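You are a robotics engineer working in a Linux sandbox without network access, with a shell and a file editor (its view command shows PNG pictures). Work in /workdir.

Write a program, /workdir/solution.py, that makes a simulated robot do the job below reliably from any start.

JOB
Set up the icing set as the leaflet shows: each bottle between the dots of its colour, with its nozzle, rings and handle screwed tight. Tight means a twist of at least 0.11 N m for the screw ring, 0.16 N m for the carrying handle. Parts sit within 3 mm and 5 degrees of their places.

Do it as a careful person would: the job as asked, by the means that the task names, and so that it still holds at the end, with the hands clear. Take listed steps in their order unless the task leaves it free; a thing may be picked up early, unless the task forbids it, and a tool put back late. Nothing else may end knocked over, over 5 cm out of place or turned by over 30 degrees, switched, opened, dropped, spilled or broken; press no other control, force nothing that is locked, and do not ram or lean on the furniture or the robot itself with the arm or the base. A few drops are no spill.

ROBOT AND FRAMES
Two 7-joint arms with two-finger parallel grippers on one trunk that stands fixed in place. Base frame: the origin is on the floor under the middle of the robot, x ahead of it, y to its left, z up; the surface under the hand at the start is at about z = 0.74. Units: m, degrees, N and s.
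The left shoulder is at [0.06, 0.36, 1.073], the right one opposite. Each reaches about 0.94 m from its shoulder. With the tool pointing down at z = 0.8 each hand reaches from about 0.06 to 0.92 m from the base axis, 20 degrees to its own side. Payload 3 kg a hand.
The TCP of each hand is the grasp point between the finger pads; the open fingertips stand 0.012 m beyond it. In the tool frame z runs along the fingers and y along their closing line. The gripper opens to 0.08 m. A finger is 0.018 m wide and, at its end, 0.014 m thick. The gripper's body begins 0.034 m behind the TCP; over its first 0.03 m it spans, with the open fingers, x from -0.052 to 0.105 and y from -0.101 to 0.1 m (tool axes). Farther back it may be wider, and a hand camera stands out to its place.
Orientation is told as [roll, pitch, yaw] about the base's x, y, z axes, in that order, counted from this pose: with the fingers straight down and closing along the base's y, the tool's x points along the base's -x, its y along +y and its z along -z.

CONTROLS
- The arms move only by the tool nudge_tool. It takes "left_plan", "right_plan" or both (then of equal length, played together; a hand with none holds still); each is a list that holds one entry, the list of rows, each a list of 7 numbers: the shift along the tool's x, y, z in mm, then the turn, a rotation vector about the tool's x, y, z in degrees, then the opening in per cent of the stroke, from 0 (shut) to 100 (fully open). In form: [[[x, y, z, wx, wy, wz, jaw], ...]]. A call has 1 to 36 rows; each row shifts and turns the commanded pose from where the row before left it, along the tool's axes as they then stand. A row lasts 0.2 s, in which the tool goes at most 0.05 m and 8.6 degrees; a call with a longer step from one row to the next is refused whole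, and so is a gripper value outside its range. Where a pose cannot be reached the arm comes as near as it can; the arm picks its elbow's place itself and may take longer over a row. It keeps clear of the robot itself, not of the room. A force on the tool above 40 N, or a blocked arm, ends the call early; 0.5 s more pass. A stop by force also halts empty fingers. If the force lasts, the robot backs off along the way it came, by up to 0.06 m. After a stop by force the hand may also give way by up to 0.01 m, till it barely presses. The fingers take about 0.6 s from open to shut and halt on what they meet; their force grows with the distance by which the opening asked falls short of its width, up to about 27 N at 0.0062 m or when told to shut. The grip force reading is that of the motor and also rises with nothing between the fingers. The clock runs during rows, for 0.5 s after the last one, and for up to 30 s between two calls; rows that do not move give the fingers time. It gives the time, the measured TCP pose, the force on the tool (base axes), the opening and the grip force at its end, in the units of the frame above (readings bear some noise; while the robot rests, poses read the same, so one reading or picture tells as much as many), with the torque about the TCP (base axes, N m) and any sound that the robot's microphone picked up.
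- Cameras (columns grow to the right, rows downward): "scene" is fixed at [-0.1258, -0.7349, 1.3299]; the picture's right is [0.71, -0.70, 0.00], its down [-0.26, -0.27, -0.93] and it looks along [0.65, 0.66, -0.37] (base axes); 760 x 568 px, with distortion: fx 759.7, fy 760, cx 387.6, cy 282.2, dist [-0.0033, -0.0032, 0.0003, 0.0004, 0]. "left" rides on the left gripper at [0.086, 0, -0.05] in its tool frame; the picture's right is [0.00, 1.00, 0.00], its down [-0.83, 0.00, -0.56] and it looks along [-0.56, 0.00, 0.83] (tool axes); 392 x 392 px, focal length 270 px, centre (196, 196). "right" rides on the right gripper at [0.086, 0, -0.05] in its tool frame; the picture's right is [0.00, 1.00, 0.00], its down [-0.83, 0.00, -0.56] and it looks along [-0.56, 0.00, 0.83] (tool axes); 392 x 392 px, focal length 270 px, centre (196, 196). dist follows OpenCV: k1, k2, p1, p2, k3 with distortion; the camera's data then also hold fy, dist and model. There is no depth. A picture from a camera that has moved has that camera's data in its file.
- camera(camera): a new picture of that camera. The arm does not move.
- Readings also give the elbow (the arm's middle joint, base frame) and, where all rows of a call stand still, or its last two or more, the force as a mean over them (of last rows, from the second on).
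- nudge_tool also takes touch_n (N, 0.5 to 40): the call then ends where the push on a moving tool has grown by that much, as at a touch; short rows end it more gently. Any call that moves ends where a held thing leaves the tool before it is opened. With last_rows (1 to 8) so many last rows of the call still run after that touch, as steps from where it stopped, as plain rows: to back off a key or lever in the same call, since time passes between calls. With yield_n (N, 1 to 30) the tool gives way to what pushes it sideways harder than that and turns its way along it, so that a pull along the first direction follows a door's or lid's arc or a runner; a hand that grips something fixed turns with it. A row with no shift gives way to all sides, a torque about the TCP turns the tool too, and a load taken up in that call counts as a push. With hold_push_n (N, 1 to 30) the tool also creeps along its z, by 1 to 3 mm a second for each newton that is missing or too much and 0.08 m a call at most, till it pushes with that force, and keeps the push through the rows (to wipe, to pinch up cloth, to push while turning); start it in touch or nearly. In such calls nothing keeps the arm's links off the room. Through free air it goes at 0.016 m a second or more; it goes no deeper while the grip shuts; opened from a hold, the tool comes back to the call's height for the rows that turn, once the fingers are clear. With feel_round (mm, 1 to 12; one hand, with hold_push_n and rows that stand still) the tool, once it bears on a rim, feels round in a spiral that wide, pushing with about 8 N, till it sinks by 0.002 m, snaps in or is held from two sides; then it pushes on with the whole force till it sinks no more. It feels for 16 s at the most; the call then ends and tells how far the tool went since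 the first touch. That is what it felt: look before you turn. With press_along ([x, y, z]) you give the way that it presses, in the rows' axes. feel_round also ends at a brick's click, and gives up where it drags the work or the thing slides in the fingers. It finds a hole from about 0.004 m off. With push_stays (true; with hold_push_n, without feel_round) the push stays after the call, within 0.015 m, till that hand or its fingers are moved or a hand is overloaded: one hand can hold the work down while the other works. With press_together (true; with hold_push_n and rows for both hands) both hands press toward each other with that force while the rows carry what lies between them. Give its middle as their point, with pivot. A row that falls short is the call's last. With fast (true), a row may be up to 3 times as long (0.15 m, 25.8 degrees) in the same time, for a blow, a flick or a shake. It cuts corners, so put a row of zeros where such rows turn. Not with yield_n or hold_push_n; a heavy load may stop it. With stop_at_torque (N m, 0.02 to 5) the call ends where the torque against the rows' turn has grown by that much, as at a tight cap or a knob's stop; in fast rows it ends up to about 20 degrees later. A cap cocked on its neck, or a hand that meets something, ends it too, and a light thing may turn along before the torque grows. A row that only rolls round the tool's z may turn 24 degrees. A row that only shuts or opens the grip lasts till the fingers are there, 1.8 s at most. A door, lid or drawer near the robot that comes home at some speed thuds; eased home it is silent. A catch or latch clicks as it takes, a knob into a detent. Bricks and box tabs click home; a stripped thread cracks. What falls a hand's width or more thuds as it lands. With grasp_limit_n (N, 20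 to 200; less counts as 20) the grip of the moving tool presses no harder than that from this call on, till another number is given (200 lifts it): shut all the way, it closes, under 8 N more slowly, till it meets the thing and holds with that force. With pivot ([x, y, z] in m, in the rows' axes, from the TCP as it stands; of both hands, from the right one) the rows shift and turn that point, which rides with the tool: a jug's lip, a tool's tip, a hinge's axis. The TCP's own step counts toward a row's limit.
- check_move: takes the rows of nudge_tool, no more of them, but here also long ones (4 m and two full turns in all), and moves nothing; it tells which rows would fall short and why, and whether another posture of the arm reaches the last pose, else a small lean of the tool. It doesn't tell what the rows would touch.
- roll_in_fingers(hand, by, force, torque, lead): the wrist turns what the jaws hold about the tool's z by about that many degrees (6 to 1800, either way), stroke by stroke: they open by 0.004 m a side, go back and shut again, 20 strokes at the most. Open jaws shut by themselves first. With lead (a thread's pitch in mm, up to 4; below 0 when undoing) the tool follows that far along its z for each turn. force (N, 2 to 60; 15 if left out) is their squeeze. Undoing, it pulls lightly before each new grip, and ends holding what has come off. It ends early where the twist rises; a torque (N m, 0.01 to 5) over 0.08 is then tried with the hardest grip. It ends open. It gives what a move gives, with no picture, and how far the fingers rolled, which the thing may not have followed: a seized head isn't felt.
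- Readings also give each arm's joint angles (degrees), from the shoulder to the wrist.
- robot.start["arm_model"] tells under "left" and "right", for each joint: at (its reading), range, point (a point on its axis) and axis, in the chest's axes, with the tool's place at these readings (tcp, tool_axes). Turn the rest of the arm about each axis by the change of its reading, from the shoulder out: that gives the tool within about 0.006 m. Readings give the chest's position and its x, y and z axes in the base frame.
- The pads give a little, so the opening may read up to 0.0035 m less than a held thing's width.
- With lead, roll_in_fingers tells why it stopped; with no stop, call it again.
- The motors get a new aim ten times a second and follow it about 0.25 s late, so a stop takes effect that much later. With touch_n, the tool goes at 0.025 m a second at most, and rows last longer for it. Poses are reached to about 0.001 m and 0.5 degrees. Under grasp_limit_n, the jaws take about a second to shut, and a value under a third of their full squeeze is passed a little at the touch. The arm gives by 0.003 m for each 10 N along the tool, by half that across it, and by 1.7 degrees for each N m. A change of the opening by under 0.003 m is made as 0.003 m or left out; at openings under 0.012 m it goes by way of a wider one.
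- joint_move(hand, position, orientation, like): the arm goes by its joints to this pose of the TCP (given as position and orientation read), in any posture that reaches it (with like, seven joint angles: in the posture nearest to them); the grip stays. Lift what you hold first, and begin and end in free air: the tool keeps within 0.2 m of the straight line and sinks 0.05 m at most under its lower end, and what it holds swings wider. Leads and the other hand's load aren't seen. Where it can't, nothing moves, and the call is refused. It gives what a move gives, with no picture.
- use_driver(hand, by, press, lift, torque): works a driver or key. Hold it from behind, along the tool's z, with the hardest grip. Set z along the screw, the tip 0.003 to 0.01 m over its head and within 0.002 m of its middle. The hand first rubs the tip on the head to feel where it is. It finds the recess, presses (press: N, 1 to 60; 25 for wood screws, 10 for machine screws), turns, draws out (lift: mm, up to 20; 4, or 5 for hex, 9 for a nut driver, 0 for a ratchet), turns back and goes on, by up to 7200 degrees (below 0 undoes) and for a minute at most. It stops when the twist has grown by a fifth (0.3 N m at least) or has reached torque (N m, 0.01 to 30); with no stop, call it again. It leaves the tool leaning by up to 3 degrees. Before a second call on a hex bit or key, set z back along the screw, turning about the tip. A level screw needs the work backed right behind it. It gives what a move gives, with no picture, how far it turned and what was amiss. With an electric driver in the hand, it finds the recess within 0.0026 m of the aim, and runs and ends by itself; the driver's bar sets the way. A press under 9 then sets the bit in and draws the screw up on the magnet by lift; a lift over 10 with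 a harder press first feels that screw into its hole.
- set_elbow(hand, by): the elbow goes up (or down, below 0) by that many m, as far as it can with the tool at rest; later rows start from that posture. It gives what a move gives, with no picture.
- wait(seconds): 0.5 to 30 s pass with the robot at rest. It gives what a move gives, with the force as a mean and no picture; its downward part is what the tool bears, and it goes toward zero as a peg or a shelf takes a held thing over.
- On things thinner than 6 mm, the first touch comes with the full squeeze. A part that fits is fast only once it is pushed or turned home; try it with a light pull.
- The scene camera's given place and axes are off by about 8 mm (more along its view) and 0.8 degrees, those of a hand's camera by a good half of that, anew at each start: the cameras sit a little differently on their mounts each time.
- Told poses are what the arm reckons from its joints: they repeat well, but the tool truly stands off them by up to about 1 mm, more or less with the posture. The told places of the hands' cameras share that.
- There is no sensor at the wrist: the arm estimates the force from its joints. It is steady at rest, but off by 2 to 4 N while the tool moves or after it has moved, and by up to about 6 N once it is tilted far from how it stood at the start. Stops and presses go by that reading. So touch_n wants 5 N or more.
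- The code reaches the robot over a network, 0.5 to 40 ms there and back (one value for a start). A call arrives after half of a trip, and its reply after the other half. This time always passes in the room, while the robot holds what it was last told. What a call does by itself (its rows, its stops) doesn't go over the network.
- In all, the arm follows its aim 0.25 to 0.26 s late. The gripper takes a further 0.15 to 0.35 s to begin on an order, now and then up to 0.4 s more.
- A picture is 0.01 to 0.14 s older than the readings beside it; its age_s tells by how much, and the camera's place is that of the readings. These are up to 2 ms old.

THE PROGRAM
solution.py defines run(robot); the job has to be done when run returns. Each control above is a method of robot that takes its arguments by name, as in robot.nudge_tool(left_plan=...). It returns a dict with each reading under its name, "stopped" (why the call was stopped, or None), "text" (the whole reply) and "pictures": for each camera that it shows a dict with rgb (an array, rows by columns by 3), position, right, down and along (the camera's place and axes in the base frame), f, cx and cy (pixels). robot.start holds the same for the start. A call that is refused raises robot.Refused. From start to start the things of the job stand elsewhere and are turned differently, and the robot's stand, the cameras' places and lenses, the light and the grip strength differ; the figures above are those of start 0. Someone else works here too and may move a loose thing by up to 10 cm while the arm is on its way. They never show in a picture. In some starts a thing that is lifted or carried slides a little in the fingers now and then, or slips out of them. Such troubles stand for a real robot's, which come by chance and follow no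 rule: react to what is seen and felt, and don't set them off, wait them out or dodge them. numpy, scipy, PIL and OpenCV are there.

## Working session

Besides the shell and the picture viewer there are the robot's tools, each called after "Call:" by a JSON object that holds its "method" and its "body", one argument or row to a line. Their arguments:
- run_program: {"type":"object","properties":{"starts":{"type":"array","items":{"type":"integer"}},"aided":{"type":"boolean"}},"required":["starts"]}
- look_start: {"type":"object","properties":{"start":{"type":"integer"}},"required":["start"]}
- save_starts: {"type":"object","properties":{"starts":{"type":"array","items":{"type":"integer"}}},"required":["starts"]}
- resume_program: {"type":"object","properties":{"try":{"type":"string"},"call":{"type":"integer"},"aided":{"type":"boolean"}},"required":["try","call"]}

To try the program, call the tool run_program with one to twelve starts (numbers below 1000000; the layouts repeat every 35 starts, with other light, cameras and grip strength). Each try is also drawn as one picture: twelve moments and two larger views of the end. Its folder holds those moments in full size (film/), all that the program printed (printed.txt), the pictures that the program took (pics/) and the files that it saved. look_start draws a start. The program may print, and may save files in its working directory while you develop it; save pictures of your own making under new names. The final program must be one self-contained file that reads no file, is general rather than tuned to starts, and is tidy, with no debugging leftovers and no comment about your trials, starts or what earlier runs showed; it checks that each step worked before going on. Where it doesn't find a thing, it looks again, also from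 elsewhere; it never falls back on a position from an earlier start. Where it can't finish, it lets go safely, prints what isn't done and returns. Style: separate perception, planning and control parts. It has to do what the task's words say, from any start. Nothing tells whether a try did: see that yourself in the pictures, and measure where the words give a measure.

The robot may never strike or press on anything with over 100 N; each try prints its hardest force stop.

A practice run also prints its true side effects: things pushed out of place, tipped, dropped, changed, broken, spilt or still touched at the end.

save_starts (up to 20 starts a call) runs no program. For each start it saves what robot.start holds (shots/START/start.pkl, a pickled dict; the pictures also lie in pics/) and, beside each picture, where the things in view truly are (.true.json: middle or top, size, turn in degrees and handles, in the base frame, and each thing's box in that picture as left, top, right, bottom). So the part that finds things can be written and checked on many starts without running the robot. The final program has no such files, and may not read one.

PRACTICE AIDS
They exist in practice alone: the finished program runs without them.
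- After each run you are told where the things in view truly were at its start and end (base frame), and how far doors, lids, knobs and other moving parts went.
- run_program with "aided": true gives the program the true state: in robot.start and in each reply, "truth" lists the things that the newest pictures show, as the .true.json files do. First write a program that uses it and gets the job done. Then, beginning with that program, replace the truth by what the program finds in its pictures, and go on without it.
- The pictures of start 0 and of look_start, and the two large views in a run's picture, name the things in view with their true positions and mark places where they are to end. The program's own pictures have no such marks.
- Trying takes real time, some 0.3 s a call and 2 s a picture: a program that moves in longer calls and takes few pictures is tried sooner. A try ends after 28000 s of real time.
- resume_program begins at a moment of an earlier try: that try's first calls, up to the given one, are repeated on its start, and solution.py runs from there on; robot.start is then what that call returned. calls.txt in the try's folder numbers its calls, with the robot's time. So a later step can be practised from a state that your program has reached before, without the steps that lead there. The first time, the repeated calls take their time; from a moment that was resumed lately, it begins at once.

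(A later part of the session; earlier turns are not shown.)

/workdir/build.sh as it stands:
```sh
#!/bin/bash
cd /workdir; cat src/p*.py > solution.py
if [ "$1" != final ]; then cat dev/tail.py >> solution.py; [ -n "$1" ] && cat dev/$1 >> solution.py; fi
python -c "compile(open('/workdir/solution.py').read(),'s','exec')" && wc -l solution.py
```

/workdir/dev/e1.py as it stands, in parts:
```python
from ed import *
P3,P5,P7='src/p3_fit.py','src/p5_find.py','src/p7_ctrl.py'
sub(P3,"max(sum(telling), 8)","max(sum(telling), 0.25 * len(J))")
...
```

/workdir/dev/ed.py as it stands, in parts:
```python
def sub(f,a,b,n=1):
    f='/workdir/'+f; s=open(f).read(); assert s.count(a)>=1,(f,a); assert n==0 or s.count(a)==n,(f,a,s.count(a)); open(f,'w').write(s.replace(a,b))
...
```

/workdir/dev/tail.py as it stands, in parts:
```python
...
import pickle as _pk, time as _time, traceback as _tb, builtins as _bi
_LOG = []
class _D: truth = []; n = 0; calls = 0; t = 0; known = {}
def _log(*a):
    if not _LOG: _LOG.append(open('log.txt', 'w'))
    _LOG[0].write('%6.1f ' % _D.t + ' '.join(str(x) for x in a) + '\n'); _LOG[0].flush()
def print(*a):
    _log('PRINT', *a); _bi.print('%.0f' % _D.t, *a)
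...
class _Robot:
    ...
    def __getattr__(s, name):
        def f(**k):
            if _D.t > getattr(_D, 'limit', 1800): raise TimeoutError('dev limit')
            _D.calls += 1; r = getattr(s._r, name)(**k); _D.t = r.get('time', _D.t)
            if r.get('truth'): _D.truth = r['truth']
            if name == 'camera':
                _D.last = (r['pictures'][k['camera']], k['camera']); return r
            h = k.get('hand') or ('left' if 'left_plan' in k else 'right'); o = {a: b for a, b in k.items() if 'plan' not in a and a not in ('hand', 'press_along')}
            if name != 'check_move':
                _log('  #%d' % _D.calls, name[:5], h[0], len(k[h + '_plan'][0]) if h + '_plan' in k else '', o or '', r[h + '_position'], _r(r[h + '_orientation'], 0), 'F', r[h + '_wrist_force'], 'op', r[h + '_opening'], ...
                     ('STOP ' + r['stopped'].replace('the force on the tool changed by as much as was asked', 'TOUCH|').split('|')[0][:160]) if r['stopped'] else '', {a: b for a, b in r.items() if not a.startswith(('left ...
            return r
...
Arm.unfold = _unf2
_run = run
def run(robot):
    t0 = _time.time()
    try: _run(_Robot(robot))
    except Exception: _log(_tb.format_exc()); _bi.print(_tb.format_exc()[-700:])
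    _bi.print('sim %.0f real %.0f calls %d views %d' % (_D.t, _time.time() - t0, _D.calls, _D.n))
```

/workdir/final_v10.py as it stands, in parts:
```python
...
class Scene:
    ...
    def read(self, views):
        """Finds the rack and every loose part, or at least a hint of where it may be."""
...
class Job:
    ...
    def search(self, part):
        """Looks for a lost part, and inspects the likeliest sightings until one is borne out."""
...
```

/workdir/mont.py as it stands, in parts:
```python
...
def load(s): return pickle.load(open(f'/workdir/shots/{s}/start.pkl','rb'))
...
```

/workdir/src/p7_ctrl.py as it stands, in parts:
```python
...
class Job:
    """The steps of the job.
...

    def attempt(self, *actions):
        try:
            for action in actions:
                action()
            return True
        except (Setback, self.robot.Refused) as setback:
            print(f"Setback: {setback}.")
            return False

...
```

```bash
cd /workdir && python - <<'E'
import glob,os,cv2,numpy as np,json
for r in ('034_start202','035_start210','036_start229'):
    fs=sorted(glob.glob('runs/%s/pics/*.png'%r))
    print(r,' '.join('%s:%s'%(os.path.basename(f)[:5],','.join('%.2f'%x for x in json.load(open(f[:-4]+'.json'))['position'])) for f in fs[22:48]))
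ims=[cv2.imread('runs/035_start215/pics/%s_right.png'%n) for n in ('097','106','109','112','115','117')]
cv2.imwrite('view/a.png',np.vstack([np.hstack(ims[:3]),np.hstack(ims[3:])]))
E
```

```text
034_start202 076_l:0.68,0.18,0.90 081_l:0.69,0.18,0.97 083_l:0.68,0.47,0.96 091_l:0.64,0.24,0.94 096_l:0.64,0.24,0.97 100_r:0.74,-0.16,0.90 107_r:0.63,0.06,0.92 113_r:0.62,0.04,0.99 116_r:0.70,-0.09,0.90 123_r:0.66,0.05,0.92 129_r:0.65,0.04,0.99 131_r:0.74,-0.19,0.91 141_r:0.49,0.13,0.84 153_l:0.38,0.18,0.91 162_l:0.26,0.09,1.03 165_l:0.38,0.24,1.03 168_l:0.38,0.15,0.92 171_l:0.23,0.11,0.92 173_l:0.28,0.11,0.93 180_l:0.68,0.28,0.95 186_l:0.68,0.27,1.03 188_l:0.51,0.11,0.91 195_l:0.62,0.23,0.96 207_l:0.66,0.24,1.01 209_l:0.66,0.04,0.91 215_l:0.69,0.19,0.96
035_start210 081_l:0.55,0.28,0.90 086_l:0.55,0.28,0.97 088_l:0.67,0.56,0.96 095_l:0.52,0.35,0.94 101_l:0.52,0.35,0.97 103_l:0.66,0.13,0.92 110_l:0.46,0.33,0.95 116_l:0.46,0.33,1.02 118_l:0.76,0.10,0.92 125_l:0.53,0.28,0.94 131_l:0.54,0.27,1.02 133_l:0.71,0.05,0.92 140_l:0.54,0.36,0.94 146_l:0.53,0.36,1.01 150_r:0.51,-0.01,0.91 161_l:0.37,0.06,1.03 164_l:0.48,0.21,1.03 166_l:0.41,0.14,0.90 169_l:0.32,0.02,0.90 174_r:0.60,-0.01,0.90 181_r:0.58,0.11,0.96 193_r:0.54,0.12,1.00 196_l:0.58,0.08,0.91 203_l:0.54,0.36,0.96 215_l:0.58,0.38,1.01 220_r:0.43,-0.06,0.91
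036_start229 081_l:0.53,0.32,0.97 083_l:0.58,0.49,0.96 091_l:0.41,0.27,0.94 096_l:0.41,0.27,0.97 099_l:0.69,0.11,0.92 106_l:0.52,0.24,0.94 111_l:0.52,0.24,1.02 114_l:0.70,0.06,0.92 121_l:0.54,0.33,0.94 126_l:0.54,0.32,1.02 129_l:0.73,0.04,0.90 137_l:0.54,0.32,0.92 142_l:0.55,0.34,0.99 148_r:0.45,-0.04,0.91 155_r:0.55,0.08,0.96 168_r:0.55,0.08,1.01 174_l:0.50,0.06,0.91 183_l:0.36,-0.03,1.03 186_l:0.49,0.11,1.03 188_l:0.44,0.11,0.90 192_l:0.43,-0.05,0.90 196_r:0.51,-0.06,0.91 203_r:0.51,0.15,0.96 215_r:0.44,0.17,1.01 220_l:0.56,-0.01,0.90 227_l:0.54,0.33,0.96
```

View /workdir/view/a.png

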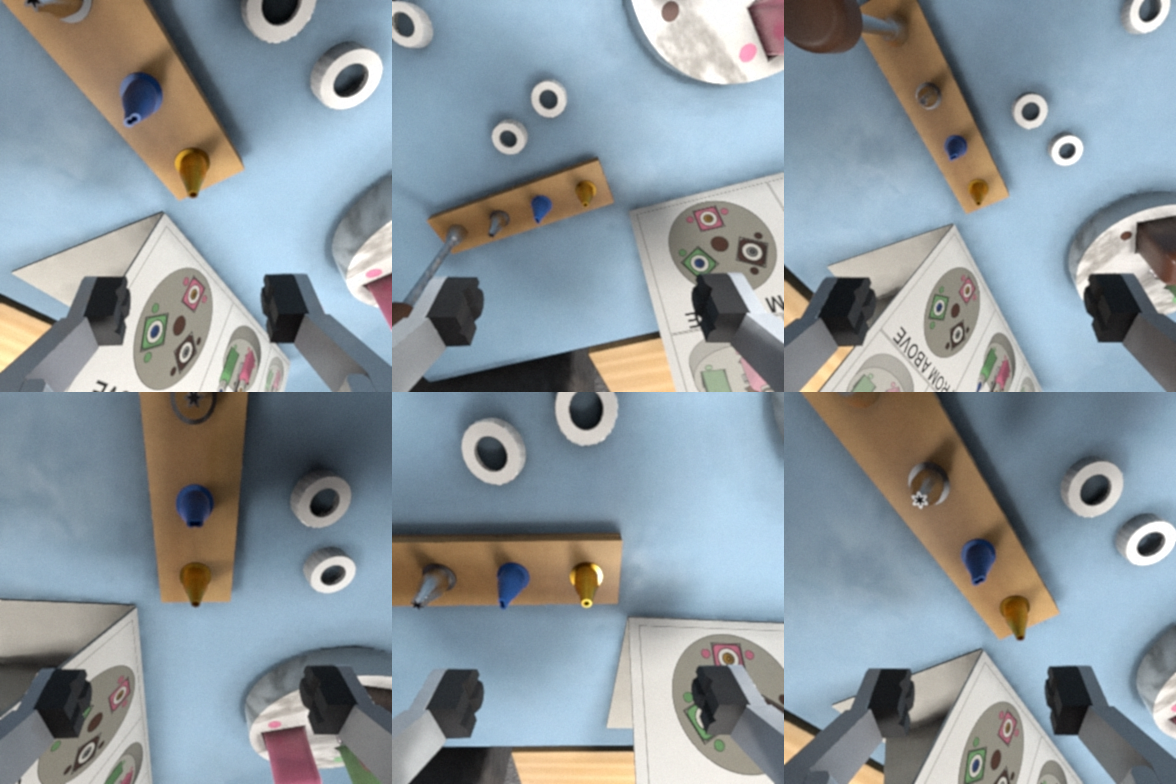

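```bash
cd /workdir && for f in runs/0{17,18,19,2?,3?}_start*/log.txt; do grep -B3 -A0 "did not close" $f | grep -v "^--" | awk -v n=$(basename $(dirname $f)) '/did not close/{print n, $0, "|", a, "|", b} /nudge/{a=b; match($0,/op [0-9.]+/); b=$1" "$5" "substr($0,RSTART,RLENGTH)}' ; done | sed 's/PRINT Setback: the fingers did not close on the//' | cut -c1-130 | head -50; sed -n 78,88p runs/035_start215/calls.txt
```

```text
018_start21  254.0  green bottle. | 252.7 14 op 0.0551 | 254.0 1 op 0.0
019_start29  502.3  gold nozzle. | 501.2 14 op 0.0345 | 502.3 1 op 0.0
019_start31  938.8  ring. | 937.6 14 op 0.0468 | 938.8 1 op 0.0
023_start83  326.4  ring. | 325.0 14 op 0.0473 | 326.4 1 op 0.0
024_start90 1174.1  silver nozzle. | 1172.8 14 op 0.0339 | 1174.1 1 op 0.0
024_start96  817.9  gold nozzle. | 816.6 14 op 0.0343 | 817.9 1 op 0.0
024_start96  930.8  blue nozzle. | 929.4 15 op 0.0281 | 930.8 1 op 0.0219
024_start98  627.8  blue nozzle. | 626.5 15 op 0.0276 | 627.8 1 op 0.022
024_start98  692.1  blue nozzle. | 690.7 16 op 0.028 | 692.1 1 op 0.022
024_start99  593.6  silver nozzle. | 592.1 15 op 0.0279 | 593.6 1 op 0.0225
028_start96  579.5  gold nozzle. | 578.4 14 op 0.0346 | 579.5 1 op 0.0
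029_start107  434.4  ring. | 432.7 14 op 0.0474 | 434.4 1 op 0.0
031_start115 1528.4  gold nozzle. | 1527.3 14 op 0.034 | 1528.4 1 op 0.0317
031_start117  376.6  ring. | 375.1 14 op 0.0469 | 376.6 1 op 0.0
78 134.2 s nudge_tool
79 134.2 s camera
80 135.5 s nudge_tool
81 138.8 s nudge_tool
82 139.9 s nudge_tool
83 140.9 s nudge_tool
84 142.2 s nudge_tool
85 144.1 s nudge_tool
86 145.8 s nudge_tool
87 145.8 s camera
88 147.8 s nudge_tool
```

```bash
cd /workdir && ./L 29 107 426 450 170 | head -16; echo; ./L 28 96 572 592 170 | head -14; echo; ./L 23 83 318 340 170 | head -14
```

```text
 428.0 #161 nudge r 11 [0.5657,-0.261,0.8544] [0.0,-0.0,20.0] F [0.6,-2.7,0.1] op 0.0503 
 428.0 refit ring [38] sup 0.90 seen 1.00 moved [0.1,-0.5,0.0] at [0.5664,-0.2609,0.7467] tilt 0.1 err [0.4,0.1,-0.3] tilt 0
 429.4 #163 nudge r 3 [0.5665,-0.2608,0.7947] [0.0,-0.0,20.0] F [2.1,0.1,1.2] op 0.0474 
 432.7 #164 nudge r 14 {touch_n: 12} [0.5664,-0.2614,0.7545] [0.0,-0.0,20.0] F [3.0,-1.0,2.2] op 0.0474 
 434.4 #165 nudge r 1 [0.5664,-0.2615,0.7546] [0.0,-0.0,20.0] F [3.1,-1.0,2.2] op 0.0 
 434.4 PRINT Setback: the fingers did not close on the ring.
 435.5 #166 nudge r 1 [0.5664,-0.2615,0.7546] [0.0,-0.0,20.0] F [2.9,-1.1,2.3] op 0.047 
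 436.8 #167 nudge r 4 [0.5665,-0.2615,0.8541] [0.0,-0.0,20.0] F [0.3,0.2,-0.6] op 0.047 
 436.8 DUMP 1 search
 436.8 == search ring
 439.1 #168 nudge r 9 [0.5136,-0.2319,0.9661] [0.0,6.0,-29.0] F [0.1,-2.0,-0.5] op 0.0799 
 441.7 #170 nudge r 6 [0.5225,-0.2678,0.9659] [0.0,4.0,10.0] F [0.2,-0.7,-0.1] op 0.0799 
 443.6 #171 nudge r 7 [0.5334,-0.3106,0.965] [0.0,6.0,56.0] F [0.4,-1.0,-0.2] op 0.0799 
 443.6 find ring [39,40] 1.0s | 0.91 at [0.5611,-0.1842,0.7468] tilt 0.0 err [0.1,0.8,-0.2] tilt 0 | 0.60 at [0.5611,-0.1841,0.7483] tilt 180.0 err [0.1,0.9,1.3] tilt 0
 443.6 refit rack [39,40] sup 0.94 seen 0.97 moved [0.5,0.3,-0.5] at [0.6636,-0.1772,0.753] tilt 0.4 err [0.6,0.8,0.0] tilt 0
 443.6 refit handle [39,40] sup 0.91 seen 0.90 moved [-0.1,0.2,0.4] at [0.6662,-0.2605,0.8241] tilt 0.2 err [1.2,0.5,0.1] tilt 0

 573.8 #149 nudge l 8 [0.48,0.0195,0.8649] [0.0,0.0,-80.0] F [1.2,0.1,1.6] op 0.0505 
 573.8 TRUE gold round nozzle [0.48,0.017,0.76] yaw 96.0 tilt 0 was [0.479,0.019,0.798]
 573.8 refit gold nozzle [27] sup 0.98 seen 1.00 moved [0.3,-4.1,-0.1] at [0.4803,0.0159,0.7603] tilt 0.0 err [0.3,-1.1,0.3] tilt 0
 575.0 #151 nudge l 3 [0.4802,0.0153,0.805] [0.0,-0.0,-80.0] F [-0.5,2.8,0.2] op 0.0346 
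 578.4 #152 nudge l 14 {touch_n: 12} [0.4807,0.0149,0.7645] [0.0,-0.0,-80.0] F [1.0,-0.3,-0.1] op 0.0346 
 579.5 #153 nudge l 1 [0.4807,0.0149,0.7645] [0.0,-0.0,-79.0] F [1.0,-0.2,0.8] op 0.0 
 579.5 PRINT Setback: the fingers did not close on the gold nozzle.
 580.6 #154 nudge l 1 [0.4807,0.0149,0.7645] [0.0,-0.0,-79.0] F [1.0,-0.1,0.8] op 0.034 
 581.9 #155 nudge l 4 [0.4802,0.0151,0.8643] [0.0,-0.0,-79.0] F [2.6,-0.6,2.0] op 0.034 
 581.9 DUMP 15 search
 581.9 == search gold nozzle
 583.6 #156 nudge l 6 [0.4526,0.0154,0.9116] [-2.0,2.0,-43.0] F [0.3,0.0,0.3] op 0.0797 
 585.6 #157 nudge l 7 [0.4199,0.0151,0.9662] [-0.0,6.0,1.0] F [-0.4,0.6,0.5] op 0.0797 
 585.6 TRUE gold round nozzle [0.563,0.048,0.76] yaw 98.0 tilt 0 was [0.48,0.017,0.76]

 320.4 #133 nudge l 11 [0.7634,0.0199,0.8525] [0.0,-16.0,-40.0] F [-1.1,1.9,2.2] op 0.05 
 320.4 refit ring [33] sup 0.92 seen 1.00 moved [-0.1,0.2,0.3] at [0.7842,0.0034,0.7463] tilt 0.2 err [0.2,-1.6,-0.7] tilt 0
 321.7 #135 nudge l 3 [0.7759,0.0096,0.7947] [0.0,-16.0,-40.0] F [-0.6,-0.6,1.8] op 0.0473 
 325.0 #136 nudge l 14 {touch_n: 12} [0.7841,0.0027,0.756] [0.0,-16.0,-40.0] F [-0.8,-1.2,1.4] op 0.0473 
 326.4 #137 nudge l 1 [0.784,0.0025,0.7562] [0.0,-16.0,-40.0] F [-0.8,-1.2,1.5] op 0.0 
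 326.4 PRINT Setback: the fingers did not close on the ring.
 327.9 #138 nudge l 1 [0.784,0.0025,0.7562] [0.0,-16.0,-40.0] F [-0.8,-1.2,1.5] op 0.0473 
 329.2 #139 nudge l 4 [0.763,0.0205,0.8514] [0.0,-16.0,-40.0] F [0.2,-1.8,-1.7] op 0.0473 
 329.2 DUMP 2 search
 329.2 == search ring
 331.9 #140 nudge l 10 [0.7252,-0.0116,0.9667] [0.0,6.0,14.0] F [-0.5,0.2,0.0] op 0.0799 
 333.8 #142 nudge l 6 [0.744,0.0211,0.9661] [0.0,4.0,-25.0] F [-1.3,-1.2,0.2] op 0.0799 
 335.7 #143 nudge l 7 [0.7651,0.0605,0.9667] [0.0,6.0,-72.0] F [-0.8,0.4,1.5] op 0.0799 
 335.7 find ring [34,35] 1.1s | 0.93 at [0.7469,0.0502,0.7461] tilt 0.0 err [-0.1,-0.8,-0.9] tilt 0 | 0.60 at [0.7469,0.0502,0.7476] tilt 180.0 err [-0.1,-0.8,0.6] tilt 0
```

```bash
cd /workdir && python - <<'E'
import json,numpy as np
def hit(n,u,v,z=0.765):
    c=json.load(open('runs/035_start215/pics/%s_right.json'%n))
    d=np.array(c['along'])+np.array(c['right'])*(u-c['cx'])/c['f']+np.array(c['down'])*(v-c['cy'])/c['f']
    p=np.array(c['position']); return (p+d*(z-p[2])/d[2]).round(3)
print('gold',hit('097',191,166),hit('106',586-392,191),hit('109',979-784,190),hit('112',195,578-392),hit('115',586-392,580-392),hit('117',1015-784,611-392))
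print('blue',hit('097',140,97),hit('106',541-392,207),hit('109',956-784,146),hit('112',195,505-392),hit('115',513-392,582-392),hit('117',978-784,558-392))
E
./L 29 107 0 1 >/dev/null; sed -n 1,200p runs/035_start215/calls.txt | sed -n 70,80p
```

```text
gold [ 0.78  -0.088  0.765] [ 0.775 -0.079  0.765] [ 0.779 -0.087  0.765] [ 0.783 -0.089  0.765] [ 0.776 -0.083  0.765] [ 0.78  -0.09   0.765]
blue [ 0.781 -0.14   0.765] [ 0.777 -0.134  0.765] [ 0.781 -0.141  0.765] [ 0.784 -0.14   0.765] [ 0.779 -0.134  0.765] [ 0.781 -0.141  0.765]
70 118.3 s camera
71 119.7 s nudge_tool
72 122.7 s nudge_tool
73 123.8 s nudge_tool
74 125.1 s nudge_tool
75 125.1 s camera
76 127.9 s nudge_tool
77 130.0 s nudge_tool
78 134.2 s nudge_tool
79 134.2 s camera
80 135.5 s nudge_tool
```

```bash
cd /workdir && cat > solution.py <<'E'
def run(robot):
    s = robot.start
    print(s["text"][:900])
    r = robot.camera(camera="right")
    for k in range(2):
        r = robot.nudge_tool(right_plan=[[[0, 0, 0, 0, 0, 0, 0]]])
        print(r["time"], r["right_opening"], r["right_grasp_force"], r["stopped"])
    r = robot.camera(camera="right")
E
```

```text
(no output)
```

Call:
{"method": "resume_program", "body": {
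  "try": "035_start215",
  "call": 82,
  "aided": true
}}

```text
start 215: the program ran to its end; ended at 141 s after 4 calls; force stops 0; side effects: icing nozzle pink is still touched; picture: runs/037_start215/film.png
truly, at the start (base frame, m): marble caddy middle [0.627, 0.105, 0.764], turned 108.0 degrees; chocolate icing bottle middle [0.74, 0.383, 0.789], turned 122.0 degrees; silver star nozzle middle [0.784, -0.191, 0.767], turned -89.0 degrees; pink icing bottle middle [0.749, 0.3, 0.789], turned -118.0 degrees; gold round nozzle middle [0.782, -0.081, 0.767], turned -89.0 degrees; green icing bottle middle [0.624, 0.282, 0.789], turned 48.0 degrees; blue leaf nozzle middle [0.783, -0.136, 0.767], turned -89.0 degrees; screw ring middle [0.679, -0.082, 0.747], turned -96.0 degrees; screw ring middle [0.701, -0.137, 0.747], turned 99.0 degrees; screw ring middle [0.582, -0.174, 0.747], turned -61.0 degrees; carrying handle middle [0.785, -0.249, 0.824], turned -89.0 degrees; nozzle rack middle [0.784, -0.166, 0.753], turned -89.0 degrees
truly, at the end (base frame, m): marble caddy middle [0.627, 0.105, 0.764], turned 108.0 degrees; chocolate icing bottle middle [0.616, 0.051, 0.799], turned 78.0 degrees; silver star nozzle middle [0.784, -0.191, 0.767], turned -89.0 degrees; pink icing bottle middle [0.68, 0.122, 0.799], turned -162.0 degrees; gold round nozzle middle [0.783, -0.082, 0.768], turned -87.0 degrees; green icing bottle middle [0.586, 0.142, 0.799], turned 48.0 degrees; blue leaf nozzle middle [0.783, -0.136, 0.767], turned -89.0 degrees; screw ring middle [0.679, -0.082, 0.747], turned -96.0 degrees; screw ring middle [0.701, -0.137, 0.747], turned 99.0 degrees; screw ring middle [0.582, -0.174, 0.747], turned -61.0 degrees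; carrying handle middle [0.785, -0.249, 0.824], turned -89.0 degrees; nozzle rack middle [0.784, -0.166, 0.753], turned -89.0 degrees; icing set leaflet middle [0.939, 0.161, 0.873], turned -93.0 degrees
time: 139.9
left_position: [0.3414, 0.4693, 1.082]
left_orientation: [0.3, 0.3, -0.4]
left_wrist_force: [-1.2, 1.5, 2.8]
left_mean force: [-1.21, 1.52, 2.75]
left_ft_torque: [-0.19, -0.17, 0.03]
left_opening: 0.0568
left_grasp_force: 0.1
left_joint angles: [-27.2, -46.9, 5.5, 157.7, 3.9, 69.3, -25.2]
left_elbow: [-0.0919, 0.273, 1.3491]
right_position: [0.7829, -0.08, 0.768]
right_orientation: [0.2, -6.8, 60.0]
right_wrist_force: [-0.7, 0.1, 0.7]
right_mean force: [-0.88, 0.43, 0.75]
right_ft_torque: [0.2, -0.07, -0.06]
right_opening: 0.0223
right_grasp_force: 34.6
right_joint angles: [12.9, 63.6, 11.3, 66.0, -7.5, 46.1, -37.5]
right_elbow: [0.367, -0.2729, 1.1411]
right joints allow a turn about the tool's z of: [170.0, -190.0]
chest position: [0.0002, 0.0, 1.0731]
chest axes: [[1.0, 0.0, 0.0], [0.0, 1.0, 0.0], [0.0, 0.0, 1.0]]
140.7 0.0223 34.0 None
141.4 0.0223 34.0 None
```

```bash
cd /workdir && cp final_v10.py solution.py && python - <<'E'
import re,glob,numpy as np,collections
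Z=collections.defaultdict(list); G=collections.defaultdict(list)
for f in glob.glob('runs/0[23]*_start*/log.txt'):
    L=open(f).read().split('\n'); last=None; want=None
    for i,l in enumerate(L):
        if '-- take ' in l: want=l.split('-- take ')[1].strip(); last=None
        m=re.search(r'refit (.*?) \[\d+\] sup (\S+).* tilt (\S+) err \[(.*?)\] tilt (\d+)',l)
        if m and m[1]==want and float(m[2])>0.45 and int(m[5])<2: last=[float(x) for x in m[4].split(',')]
        if want and last and "touch_n': 12" in l:
            o=re.search(r'op ([\d.]+)',L[i+1]); k=want.split()[-1]
            Z[k].append(last); 
            if o: G[k].append(float(o[1]))
            want=None
for k,v in Z.items():
    v=np.array(v); print(k,len(v),'z',np.percentile(v[:,2],[0,2,10,50,90,98,100]).round(1),'xy',np.percentile(np.hypot(v[:,0],v[:,1]),[50,90,98,100]).round(1),'op',np.percentile(G[k],[0,2,10,50,90,98,100]).round(4))
E
sed -n 92,106p src/p2_shapes.py; cat src/p3_fit.py
```

```text
bottle 201 z [-1.1 -0.9 -0.5  0.2  1.   1.4  1.7] xy [0.8 1.6 2.1 2.6] op [0.0437 0.0437 0.0437 0.0437 0.0439 0.044  0.0441]
nozzle 214 z [-1.5 -0.9 -0.3  0.6  1.3  1.8  5.4] xy [1.  1.8 3.3 6.3] op [0.     0.0158 0.016  0.0162 0.0165 0.0167 0.0346]
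ring 209 z [-1.7 -1.1 -0.7  0.   0.6  0.9  1.2] xy [0.7 1.4 1.7 2.6] op [0.     0.0318 0.0319 0.0328 0.0333 0.0335 0.0335]
handle 77 z [-3.2 -2.5 -1.7 -1.1 -0.6 -0.2  0.1] xy [1.  2.  2.2 2.4] op [0.0304 0.0304 0.0306 0.0307 0.0309 0.031  0.031 ]
                 for k in range(3) for side in (-1, 1)])

BOTTLE = Shape(
    [np.vstack([rounded_square(0.0217, 0.005, 0.0005), rounded_square(0.0217, 0.005, 0.0727),
                rounded_square(0.020, 0.005, 0.0788), rounded_square(0.0138, 0.008, 0.085)]),
     revolved((85, 12.45), (98.2, 12.45))],
    ["body", "white"], [(1, revolved((98.2, 8.9)), 1), (1, revolved((98.2, 12.45)), 1)])
RING = Shape([revolved((0, 16.45), (15.5, 16.45))], ["white"],
             [(0, revolved((15.5, 9.05)), 1), (0, revolved((15.5, 16.45)), 1),
              (0, revolved((0, 12.5)), -1), (0, revolved((0, 16.45)), -1)])
NOZZLE = Shape([revolved((0, 8), (7, 8)), revolved((7, 12), (9, 12)), revolved((9, 8.4), (19.5, 8.4), (40.8, 3))],
               ["body"] * 3)
HANDLE = Shape([revolved((0, 12), (3, 12), (20, 7), (21, 5)), revolved((21, 5), (112, 5)),
                revolved((112, 7), (118, 16.1), (137, 16.1), (140, 13.2))], ["steel", "steel", "wood"])
RACK = Shape([box((-0.110, 0.110), (-0.028, 0.028), (0, RACK_HEIGHT))], ["wood"], step=0.005)


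def edge_candidates(view, uv, normals, reach):
    """Offsets and strengths of the three clearest edges along each normal."""
    steps = np.arange(-reach - 0.5, reach + 0.6, 0.5)
    tangents = normals[:, ::-1] * vec(-1, 1)
    grid = (uv[:, None, None] + normals[:, None, None] * steps[:, None, None]
            + tangents[:, None, None] * vec(-1, 0, 1)[:, None])
    gx, gy = sample(view.gx, grid).mean(2), sample(view.gy, grid).mean(2)
    across, along = (np.linalg.norm(gx * d[:, :1, None] + gy * d[:, 1:, None], axis=2) for d in (normals, tangents))
    across = ndimage.gaussian_filter1d(across, 1.0, axis=1, mode="nearest")
    left, middle, right = across[:, :-2], across[:, 1:-1], across[:, 2:]
    clear = np.maximum(middle - along[:, 1:-1], 0) * (middle > left) * (middle >= right)
    offsets = steps[1:-1] + 0.25 * (right - left) / np.maximum(2 * middle - left - right, 1e-6)
    best = np.argsort(-clear, axis=1)[:, :3]
    clear = np.take_along_axis(clear, best, 1)
    return np.take_along_axis(offsets, best, 1), clear / (clear + 0.04) * (clear > 0.008)


class Fit:
    """A pose found from pictures, with the share of its outline that edges confirm and the share in view."""

    def __init__(self, pose, support, seen):
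        self.pose, self.support, self.seen = pose, support, seen


def fit_outline(shape, start, views, spread, reach=4.0, pivot=None, axes=np.eye(3), blockers=(), held=False,
                above=-1.0):
    """Moves a shape until its outline lies on the pictures' edges.

    spread holds how far it may shift along (m) and turn about (degrees) the given axes; edges behind the
    blockers are left out, and only those above a height on the shape count toward the support.
    """
    scale = np.r_[spread[:3], np.radians(spread[3:])]
    middle = start @ shape.middle if pivot is None else pivot

    def posed(x):
        R = Rotation.from_rotvec(axes @ (x[3:] * scale[3:])).as_matrix()
        return Pose(middle + axes @ (x[:3] * scale[:3]) + R @ (start.p - middle), R @ start.R)

    x = np.zeros(6)
    support = seen = 0.0
    for width in (reach, max(reach / 2, 2.0), 2.0):
        pose, slopes, offsets, strengths, telling, total = posed(x), [], [], [], [], 0
        for view in views:
            points, normals = shape.outline(pose, view)
            uv = view.project(pose @ points)
            keep = ((uv > 2) & (uv < len(view.rgb) - 3)).all(1) if held else view.in_sight(pose @ points, blockers)
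            total += len(keep)
            if keep.sum() < 5:
                continue
            points, normals, uv = points[keep], normals[keep], uv[keep]
            slopes.append(np.array([((view.project(posed(x + d) @ points) - uv) * normals).sum(1) / 0.01
                                    for d in np.eye(6) * 0.01]).T)
            offset, strength = edge_candidates(view, uv, normals, width)
            offsets.append(offset)
            strengths.append(strength)
            telling += list(points[:, 2] > above)
        if not slopes:
            return Fit(start, 0.0, 0.0)
        J, offset, strength = np.vstack(slopes), np.vstack(offsets), np.vstack(strengths)
        step = np.zeros(6)
        for sigma in np.geomspace(width * 0.6, 0.6, 8):
            miss = offset - (J @ step)[:, None]
            weight = strength * np.exp(-0.5 * (miss / sigma) ** 2)
            weight /= weight.sum(1, keepdims=True) + 0.15
            trust = 0.5 / (sigma + 0.4) ** 2
            step = np.linalg.solve(trust * J.T @ (J * weight.sum(1)[:, None]) + np.eye(6),
                                   trust * J.T @ (weight * offset).sum(1) - x)
        x = x + step
        miss = offset - (J @ step)[:, None]
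        confirmed = (np.minimum(strength / 0.45, 1) * np.exp(-0.5 * (miss / 0.9) ** 2)).max(1)
        support, seen = confirmed[telling].sum() / max(sum(telling), 0.25 * len(J)), len(J) / total
    return Fit(posed(x), support, seen)
```

```bash
cd /workdir && cat dev/x_drop.py; cat dev/x_slide.py | head -30; ./build.sh x_drop.py
```

```text
# ---- practice build: lets parts fall on purpose and skips the screwing ----
_rng = np.random.default_rng()
_D.dropped = Counter(); _D.armed = None
_take0 = Job.take
def _take(s, part, move):
    arm = _take0(s, part, move)
    if arm and _D.dropped[part] == 0:
        _D.dropped[part] += 1
        if _rng.random() < DROP.get(part.kind.name, 0): _D.armed = _rng.uniform(0.04, 0.26)
    return arm
Job.take = _take
DROP = dict(bottle=.5, nozzle=.8, ring=.8, handle=.9)
_run0 = Arm.run
def _runx(s, legs):
    if _D.armed is None or not s.load: return _run0(s, legs)
    d, _D.armed = _D.armed, None
    poses = [p for leg in legs for p in leg.rows(0.028, 6.5)]
    cum = np.cumsum([a.gap(b)[0] for a, b in zip([s.aim] + poses, poses)]); k = min(int((cum < d).sum()), len(poses) - 1)
    poses = poses[:k + 3]; steps = [a.inverse() @ b for a, b in zip([s.aim] + poses, poses)]
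    rows = [[float(x) for x in [*(1000 * q.p), *Rotation.from_matrix(q.R).as_rotvec(degrees=True)]] + [0.0 if i < k else float(100 * (s.opening + 0.012) / STROKE)] for i, q in enumerate(steps)]
    part = s.load[0]; s.note(s.robot.nudge_tool(**{f"{s.side}_plan": [rows]})); s.aim = s.pose
    _log('DROP', part.name, 'after %.3f' % d, 'at', _r(poses[k].p, 3)); s.jaw = s.opening
    s.nudge([[0] * 6] * 6)
    raise Setback(f"dropped {part.name}")
Arm.run = _runx
def _tighten(s, arm, part, seat):
    arm.withdraw(); part.seated = True
Job.tighten = _tighten
def _perform(s):
    sc = s.scene; out = []
    steps = ([(sc.bottles[c].name, partial(s.seat_bottle, c), lambda c=c: sc.bottles[c].seated, lambda: True) for c in COLOURS]
             + [(sc.nozzles[c].name, partial(s.seat_nozzle, c), lambda c=c: sc.nozzles[c].seated, lambda c=c: sc.bottles[c].seated) for c in COLOURS]
             + [('ring ' + c, partial(s.screw_ring, c), lambda c=c: c in s.tight, lambda c=c: sc.bottles[c].seated and sc.nozzles[c].seated) for c in COLOURS]
             + [('handle', s.screw_handle, lambda: 'caddy' in s.tight, lambda: True)])
    for name, act, done, can in steps:
        t0 = _D.t
        for k in range(5):
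            any(s.attempt(s.prepare) for _ in range(2))
            if done() or not can() or k == 4 or _D.t - t0 > 500: break
            s.attempt(act)
        _log('STEP', name, 'ok' if done() else 'FAILED' if can() else 'skipped', 'tries', k, '%.0fs' % (_D.t - t0))
        if not done(): out.append(name)
    s.attempt(s.finish); return out
Job.perform = _perform
def print(*a):
    _log('PRINT', *a)
    if not a[0].startswith('Setback'): _bi.print('%.0f' % _D.t, *a)


# ---- practice build: feeds the insertion and screwing steps false beliefs and setbacks ----
_rng = np.random.default_rng(); _D.modes = {}; _D.tm = {}
_ins0 = Job.insert
def _insx(s, arm, move, locate, depth, gap):
    part = arm.load[0]
    mode = None if part in _D.modes or part.kind.name in ('bottle', 'nozzle') else _rng.choice(['slide', 'setback', 'aside'] if part.kind.name in ('ring', 'handle') else ['slide', 'slide', 'aside', 'setback'])
    _D.modes[part] = _D.mode = mode; _log('SAB', part.name, mode)
    def loc(v):
        g = locate(v)
        if _D.mode == 'slide':
            _D.mode = None; arm.load = part, arm.load[1].shifted(arm.pose.R.T @ UP * _rng.uniform(0.0035, 0.0055)); part.pose = arm.pose @ arm.load[1]
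        if _D.mode == 'aside':
            _D.mode = None; g = g.shifted(0.003 * heading(_rng.uniform(0, 360)))
        return g
    return _ins0(s, arm, move, loc, depth, gap)
Job.insert = _insx
_down0 = Job.is_down
def _downx(s, arm, goal):
    r = _down0(s, arm, goal); _log('    DOWN', r, _r((arm.load[0].pose.p - goal.p) * 1e3))
    if r and _D.mode in ('lift', 'setback'):
        m, _D.mode = _D.mode, None
        if arm.load[0].kind.name == 'ring' and arm.load[0].pose.p[2] > goal.p[2] + 0.001: arm.feel_round(1)
        if m == 'lift': return False
        raise Setback('sabotage at the goal')
    return r
Job.is_down = _downx
_tight0 = Job.tighten
def _tightx(s, arm, part, seat):
2519 solution.py
```

```bash
cd /workdir/dev && PYTHONPATH=. python - <<'E'
from ed import *
sub('src/p7_ctrl.py','''    def attempt(self, *actions):
        try:
            for action in actions:
                action()
            return True
        except (Setback, self.robot.Refused) as setback:
''','''    def attempt(self, *actions):
        """Runs some actions. Any failure counts as a setback, so that the hands can always be freed afterward."""
        try:
            for action in actions:
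                action()
            return True
        except Exception as setback:
''')
sub('dev/tail.py',"raise TimeoutError('dev limit')","raise _Limit('dev limit')")
sub('dev/tail.py',"_LOG = []\n","_LOG = []\nclass _Limit(BaseException): pass\n")
sub('dev/tail.py',"    except Exception: _log(_tb.format_exc())","    except (Exception, _Limit): _log(_tb.format_exc())")
sub('dev/tail.py',"_run = run\n",'''_att = Job.attempt
def _att2(s, *actions):
    def wrapped(a):
        try: a()
        except (Setback, s.robot.Refused): raise
        except Exception: _log(_tb.format_exc()); _bi.print('BUG', _tb.format_exc()[-500:]); raise
    return _att(s, *[partial(wrapped, a) for a in actions])
Job.attempt = _att2
_run = run
''')
sub('dev/x_drop.py',"_D.dropped = Counter()","_D.limit = 2600; _D.dropped = Counter()")
E
cd ..; ./build.sh x_drop.py
```

```text
2529 solution.py
```

Call:
{"method": "run_program", "body": {
  "starts": [122,124,126,128,131,133,135,137],
  "aided": true
}}

```text
start 122: the program ran to its end; ended at 1240 s after 719 calls; force stops 0; side effects: none; picture: runs/038_start122/film.png
truly, at the start (base frame, m): marble caddy middle [0.649, 0.205, 0.764], turned 8.0 degrees; chocolate icing bottle middle [0.608, 0.497, 0.789], turned 23.0 degrees; silver star nozzle middle [0.805, -0.013, 0.767], turned -88.0 degrees; pink icing bottle middle [0.808, 0.356, 0.789], turned 174.0 degrees; gold round nozzle middle [0.8, 0.097, 0.767], turned -88.0 degrees; green icing bottle middle [0.616, 0.367, 0.789], turned -75.0 degrees; blue leaf nozzle middle [0.803, 0.042, 0.767], turned -88.0 degrees; screw ring middle [0.613, 0.042, 0.747], turned -88.0 degrees; screw ring middle [0.67, 0.065, 0.747], turned -83.0 degrees; screw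 ring middle [0.716, -0.052, 0.747], turned -119.0 degrees; carrying handle middle [0.807, -0.071, 0.824], turned -88.0 degrees; nozzle rack middle [0.804, 0.012, 0.753], turned -88.0 degrees
truly, at the end (base frame, m): marble caddy middle [0.648, 0.205, 0.764], turned 8.0 degrees; chocolate icing bottle middle [0.596, 0.226, 0.799], turned -22.0 degrees; silver star nozzle middle [0.596, 0.226, 0.861], turned 45.0 degrees; pink icing bottle middle [0.657, 0.15, 0.799], turned 98.0 degrees; gold round nozzle middle [0.657, 0.151, 0.861], turned -173.0 degrees; green icing bottle middle [0.692, 0.24, 0.799], turned -51.0 degrees; blue leaf nozzle middle [0.692, 0.24, 0.861], turned -153.0 degrees; screw ring middle [0.596, 0.226, 0.852], turned 65.0 degrees; screw ring middle [0.657, 0.15, 0.852], turned -84.0 degrees; screw ring middle [0.692, 0.24, 0.852], turned -112.0 degrees; carrying handle middle [0.648, 0.205, 0.85], turned -36.0 degrees
1240 The icing set is assembled.
sim 1240 real 1590 calls 719 views 161

start 124: the program ran to its end; ended at 1225 s after 682 calls; force stops 0; side effects: none; picture: runs/038_start124/film.png
truly, at the start (base frame, m): marble caddy middle [0.542, 0.218, 0.764], turned 7.0 degrees; chocolate icing bottle middle [0.654, 0.45, 0.789], turned -118.0 degrees; silver star nozzle middle [0.704, -0.079, 0.767], turned -102.0 degrees; pink icing bottle middle [0.639, 0.373, 0.789], turned -70.0 degrees; gold round nozzle middle [0.726, 0.029, 0.767], turned -102.0 degrees; green icing bottle middle [0.511, 0.394, 0.789], turned -112.0 degrees; blue leaf nozzle middle [0.715, -0.025, 0.767], turned -102.0 degrees; screw ring middle [0.446, 0.046, 0.747], turned -69.0 degrees; screw ring middle [0.498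, -0.032, 0.747], turned -158.0 degrees; screw ring middle [0.586, -0.09, 0.747], turned 79.0 degrees; carrying handle middle [0.692, -0.136, 0.824], turned -102.0 degrees; nozzle rack middle [0.709, -0.054, 0.753], turned -102.0 degrees; icing set leaflet middle [0.844, 0.39, 0.873], turned -99.0 degrees
truly, at the end (base frame, m): marble caddy middle [0.542, 0.218, 0.764], turned 7.0 degrees; chocolate icing bottle middle [0.49, 0.241, 0.799], turned -113.0 degrees; silver star nozzle middle [0.491, 0.241, 0.861], turned -47.0 degrees; pink icing bottle middle [0.548, 0.163, 0.799], turned -83.0 degrees; gold round nozzle middle [0.549, 0.163, 0.861], turned 56.0 degrees; green icing bottle middle [0.587, 0.252, 0.799], turned -143.0 degrees; blue leaf nozzle middle [0.586, 0.252, 0.861], turned 145.0 degrees; screw ring middle [0.548, 0.163, 0.852], turned -82.0 degrees; screw ring middle [0.587, 0.252, 0.852], turned 102.0 degrees; screw ring middle [0.49, 0.241, 0.852], turned 125.0 degrees; carrying handle middle [0.542, 0.218, 0.85], turned -180.0 degrees
1225 The icing set is assembled.
sim 1225 real 1503 calls 682 views 131

start 126: the program ran to its end; ended at 1147 s after 600 calls; force stops 0; side effects: none; picture: runs/038_start126/film.png
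truly, at the start (base frame, m): marble caddy middle [0.64, 0.197, 0.764], turned 11.0 degrees; chocolate icing bottle middle [0.64, 0.441, 0.789], turned -84.0 degrees; silver star nozzle middle [0.779, -0.11, 0.767], turned -88.0 degrees; pink icing bottle middle [0.761, 0.401, 0.789], turned -70.0 degrees; gold round nozzle middle [0.774, -0.001, 0.767], turned -88.0 degrees; green icing bottle middle [0.687, 0.357, 0.789], turned -75.0 degrees; blue leaf nozzle middle [0.776, -0.055, 0.767], turned -88.0 degrees; screw ring middle [0.622, 0.027, 0.747], turned -96.0 degrees; screw ring middle [0.565, -0.024, 0.747], turned -70.0 degrees; screw ring middle [0.579, -0.103, 0.747], turned -157.0 degrees; carrying handle middle [0.781, -0.168, 0.824], turned -88.0 degrees; nozzle rack middle [0.777, -0.085, 0.753], turned -88.0 degrees
truly, at the end (base frame, m): marble caddy middle [0.64, 0.197, 0.764], turned 11.0 degrees; chocolate icing bottle middle [0.588, 0.216, 0.799], turned -20.0 degrees; silver star nozzle middle [0.957, -0.051, 0.749], turned -113.0 degrees; pink icing bottle middle [0.65, 0.142, 0.799], turned -169.0 degrees; gold round nozzle middle [0.65, 0.142, 0.861], turned 7.0 degrees; green icing bottle middle [0.683, 0.233, 0.799], turned -49.0 degrees; blue leaf nozzle middle [0.683, 0.233, 0.861], turned 33.0 degrees; screw ring middle [0.65, 0.142, 0.852], turned -34.0 degrees; screw ring middle [0.683, 0.233, 0.852], turned -51.0 degrees; screw ring middle [0.579, -0.103, 0.747], turned -157.0 degrees; carrying handle middle [0.64, 0.197, 0.85], turned -50.0 degrees
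1147 Not done: silver nozzle; ring chocolate.
sim 1147 real 1483 calls 600 views 121

start 128: the program ran to its end; ended at 1549 s after 841 calls; force stops 1, the hardest at 40 N; side effects: none; picture: runs/038_start128/film.png
truly, at the start (base frame, m): marble caddy middle [0.609, 0.139, 0.764], turned -98.0 degrees; chocolate icing bottle middle [0.666, 0.427, 0.789], turned -56.0 degrees; silver star nozzle middle [0.687, -0.18, 0.767], turned -90.0 degrees; pink icing bottle middle [0.689, 0.309, 0.789], turned -4.0 degrees; gold round nozzle middle [0.687, -0.07, 0.767], turned -90.0 degrees; green icing bottle middle [0.444, 0.208, 0.789], turned -54.0 degrees; blue leaf nozzle middle [0.687, -0.125, 0.767], turned -90.0 degrees; screw ring middle [0.609, -0.015, 0.747], turned -52.0 degrees; screw ring middle [0.506, -0.08, 0.747], turned -98.0 degrees; screw ring middle [0.533, -0.151, 0.747], turned 140.0 degrees; carrying handle middle [0.686, -0.238, 0.824], turned -90.0 degrees; nozzle rack middle [0.687, -0.155, 0.753], turned -90.0 degrees; icing set leaflet middle [0.875, 0.187, 0.873], turned -91.0 degrees
truly, at the end (base frame, m): marble caddy middle [0.609, 0.139, 0.764], turned -98.0 degrees; chocolate icing bottle middle [0.644, 0.184, 0.799], turned -38.0 degrees; silver star nozzle middle [0.644, 0.183, 0.861], turned -73.0 degrees; pink icing bottle middle [0.554, 0.148, 0.799], turned -8.0 degrees; gold round nozzle middle [0.555, 0.148, 0.861], turned -46.0 degrees; green icing bottle middle [0.63, 0.087, 0.799], turned -69.0 degrees; blue leaf nozzle middle [0.629, 0.087, 0.861], turned -86.0 degrees; screw ring middle [0.554, 0.148, 0.852], turned 91.0 degrees; screw ring middle [0.63, 0.087, 0.852], turned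 -84.0 degrees; screw ring middle [0.644, 0.184, 0.852], turned 170.0 degrees; carrying handle middle [0.609, 0.139, 0.85], turned -61.0 degrees
1549 The icing set is assembled.
sim 1549 real 1869 calls 841 views 162

start 131: the program ran to its end; ended at 1067 s after 565 calls; force stops 0; side effects: none; picture: runs/038_start131/film.png
truly, at the start (base frame, m): marble caddy middle [0.725, 0.193, 0.764], turned -88.0 degrees; chocolate icing bottle middle [0.629, 0.478, 0.789], turned 107.0 degrees; silver star nozzle middle [0.771, -0.122, 0.767], turned -99.0 degrees; pink icing bottle middle [0.774, 0.395, 0.789], turned -119.0 degrees; gold round nozzle middle [0.789, -0.014, 0.767], turned -99.0 degrees; green icing bottle middle [0.553, 0.347, 0.789], turned -98.0 degrees; blue leaf nozzle middle [0.78, -0.068, 0.767], turned -99.0 degrees; screw ring middle [0.691, 0.015, 0.747], turned -74.0 degrees; screw ring middle [0.659, -0.061, 0.747], turned -104.0 degrees; screw ring middle [0.689, -0.129, 0.747], turned -99.0 degrees; carrying handle middle [0.752, -0.196, 0.76], turned -79.0 degrees; icing set leaflet middle [0.948, 0.268, 0.873], turned -89.0 degrees; nozzle rack middle [0.775, -0.098, 0.753], turned -99.0 degrees
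truly, at the end (base frame, m): marble caddy middle [0.725, 0.193, 0.764], turned -88.0 degrees; chocolate icing bottle middle [0.752, 0.242, 0.799], turned 152.0 degrees; silver star nozzle middle [0.753, 0.242, 0.861], turned -138.0 degrees; pink icing bottle middle [0.67, 0.191, 0.799], turned -178.0 degrees; gold round nozzle middle [0.67, 0.191, 0.861], turned -111.0 degrees; green icing bottle middle [0.755, 0.146, 0.799], turned -148.0 degrees; blue leaf nozzle middle [0.755, 0.146, 0.861], turned -111.0 degrees; screw ring middle [0.67, 0.191, 0.852], turned 3.0 degrees; screw ring middle [0.755, 0.146, 0.852], turned -89.0 degrees; screw ring middle [0.752, 0.242, 0.852], turned -40.0 degrees; carrying handle middle [0.725, 0.193, 0.85], turned -154.0 degrees
1068 The icing set is assembled.
sim 1068 real 1345 calls 565 views 109

start 133: the program ran to its end; ended at 1056 s after 557 calls; force stops 0; side effects: none; picture: runs/038_start133/film.png
truly, at the start (base frame, m): marble caddy middle [0.694, 0.017, 0.764], turned 179.0 degrees; chocolate icing bottle middle [0.692, 0.36, 0.789], turned -107.0 degrees; silver star nozzle middle [0.837, -0.27, 0.767], turned -89.0 degrees; pink icing bottle middle [0.753, 0.155, 0.789], turned -71.0 degrees; gold round nozzle middle [0.836, -0.16, 0.767], turned -89.0 degrees; green icing bottle middle [0.653, 0.226, 0.789], turned -17.0 degrees; blue leaf nozzle middle [0.836, -0.215, 0.767], turned -89.0 degrees; screw ring middle [0.707, -0.113, 0.747], turned -94.0 degrees; screw ring middle [0.628, -0.159, 0.747], turned -78.0 degrees; screw ring middle [0.761, -0.222, 0.747], turned -60.0 degrees; carrying handle middle [0.837, -0.328, 0.824], turned -89.0 degrees; icing set leaflet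 middle [0.977, 0.19, 0.873], turned -82.0 degrees
truly, at the end (base frame, m): marble caddy middle [0.693, 0.017, 0.764], turned 180.0 degrees; chocolate icing bottle middle [0.741, -0.01, 0.799], turned -30.0 degrees; silver star nozzle middle [0.741, -0.01, 0.861], turned -65.0 degrees; pink icing bottle middle [0.693, 0.074, 0.799], turned -91.0 degrees; gold round nozzle middle [0.693, 0.074, 0.861], turned -71.0 degrees; green icing bottle middle [0.645, -0.011, 0.799], turned 30.0 degrees; blue leaf nozzle middle [0.644, -0.012, 0.861], turned 47.0 degrees; screw ring middle [0.693, 0.074, 0.852], turned 12.0 degrees; screw ring middle [0.645, -0.011, 0.852], turned -62.0 degrees; screw ring middle [0.741, -0.01, 0.852], turned -19.0 degrees; carrying handle middle [0.693, 0.017, 0.85], turned -60.0 degrees
1056 The icing set is assembled.
sim 1056 real 1317 calls 557 views 112

start 135: the program ran to its end; ended at 732 s after 402 calls; force stops 0; side effects: none; picture: runs/038_start135/film.png
truly, at the start (base frame, m): marble caddy middle [0.546, 0.077, 0.764], turned -95.0 degrees; chocolate icing bottle middle [0.681, 0.449, 0.789], turned 65.0 degrees; silver star nozzle middle [0.714, -0.176, 0.767], turned -104.0 degrees; pink icing bottle middle [0.685, 0.226, 0.789], turned -70.0 degrees; gold round nozzle middle [0.74, -0.069, 0.767], turned -104.0 degrees; green icing bottle middle [0.577, 0.234, 0.789], turned 98.0 degrees; blue leaf nozzle middle [0.727, -0.122, 0.767], turned -104.0 degrees; screw ring middle [0.525, -0.074, 0.747], turned -70.0 degrees; screw ring middle [0.536, -0.143, 0.747], turned -128.0 degrees; screw ring middle [0.479, -0.204, 0.747], turned -74.0 degrees; carrying handle middle [0.7, -0.232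, 0.824], turned -104.0 degrees; nozzle rack middle [0.72, -0.152, 0.753], turned -104.0 degrees; icing set leaflet middle [0.845, 0.284, 0.873], turned -88.0 degrees
truly, at the end (base frame, m): marble caddy middle [0.546, 0.077, 0.764], turned -95.0 degrees; chocolate icing bottle middle [0.577, 0.123, 0.799], turned 55.0 degrees; silver star nozzle middle [0.577, 0.124, 0.861], turned -114.0 degrees; pink icing bottle middle [0.491, 0.081, 0.799], turned -94.0 degrees; gold round nozzle middle [0.491, 0.081, 0.861], turned 76.0 degrees; green icing bottle middle [0.57, 0.027, 0.799], turned 116.0 degrees; blue leaf nozzle middle [0.57, 0.027, 0.861], turned -25.0 degrees; screw ring middle [0.491, 0.081, 0.852], turned -99.0 degrees; screw ring middle [0.57, 0.027, 0.852], turned -117.0 degrees; screw ring middle [0.577, 0.123, 0.852], turned -43.0 degrees; carrying handle middle [0.546, 0.077, 0.85], turned -81.0 degrees
732 The icing set is assembled.
sim 732 real 962 calls 402 views 76

start 137: the program ran to its end; ended at 986 s after 514 calls; force stops 0; side effects: none; picture: runs/038_start137/film.png
truly, at the start (base frame, m): marble caddy middle [0.57, 0.122, 0.764], turned -177.0 degrees; chocolate icing bottle middle [0.632, 0.407, 0.789], turned -94.0 degrees; silver star nozzle middle [0.739, -0.131, 0.767], turned -62.0 degrees; pink icing bottle middle [0.671, 0.284, 0.789], turned -96.0 degrees; gold round nozzle middle [0.687, -0.034, 0.767], turned -62.0 degrees; green icing bottle middle [0.59, 0.325, 0.789], turned 83.0 degrees; blue leaf nozzle middle [0.713, -0.082, 0.767], turned -62.0 degrees; screw ring middle [0.427, 0.098, 0.747], turned -88.0 degrees; screw ring middle [0.499, -0.106, 0.747], turned -105.0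 degrees; screw ring middle [0.533, -0.012, 0.747], turned -6.0 degrees; carrying handle middle [0.766, -0.182, 0.824], turned -62.0 degrees; icing set leaflet middle [0.844, 0.346, 0.873], turned -97.0 degrees; nozzle rack middle [0.727, -0.109, 0.753], turned -62.0 degrees
truly, at the end (base frame, m): marble caddy middle [0.57, 0.122, 0.764], turned -177.0 degrees; chocolate icing bottle middle [0.62, 0.097, 0.799], turned -117.0 degrees; silver star nozzle middle [0.62, 0.097, 0.861], turned -121.0 degrees; pink icing bottle middle [0.567, 0.179, 0.799], turned 93.0 degrees; gold round nozzle middle [0.567, 0.179, 0.861], turned -136.0 degrees; green icing bottle middle [0.523, 0.092, 0.799], turned 124.0 degrees; blue leaf nozzle middle [0.524, 0.092, 0.861], turned 22.0 degrees; screw ring middle [0.567, 0.179, 0.852], turned -11.0 degrees; screw ring middle [0.62, 0.097, 0.852], turned -87.0 degrees; screw ring middle [0.523, 0.092, 0.852], turned 3.0 degrees; carrying handle middle [0.57, 0.122, 0.85], turned -117.0 degrees
986 The icing set is assembled.
sim 986 real 1220 calls 514 views 99
```

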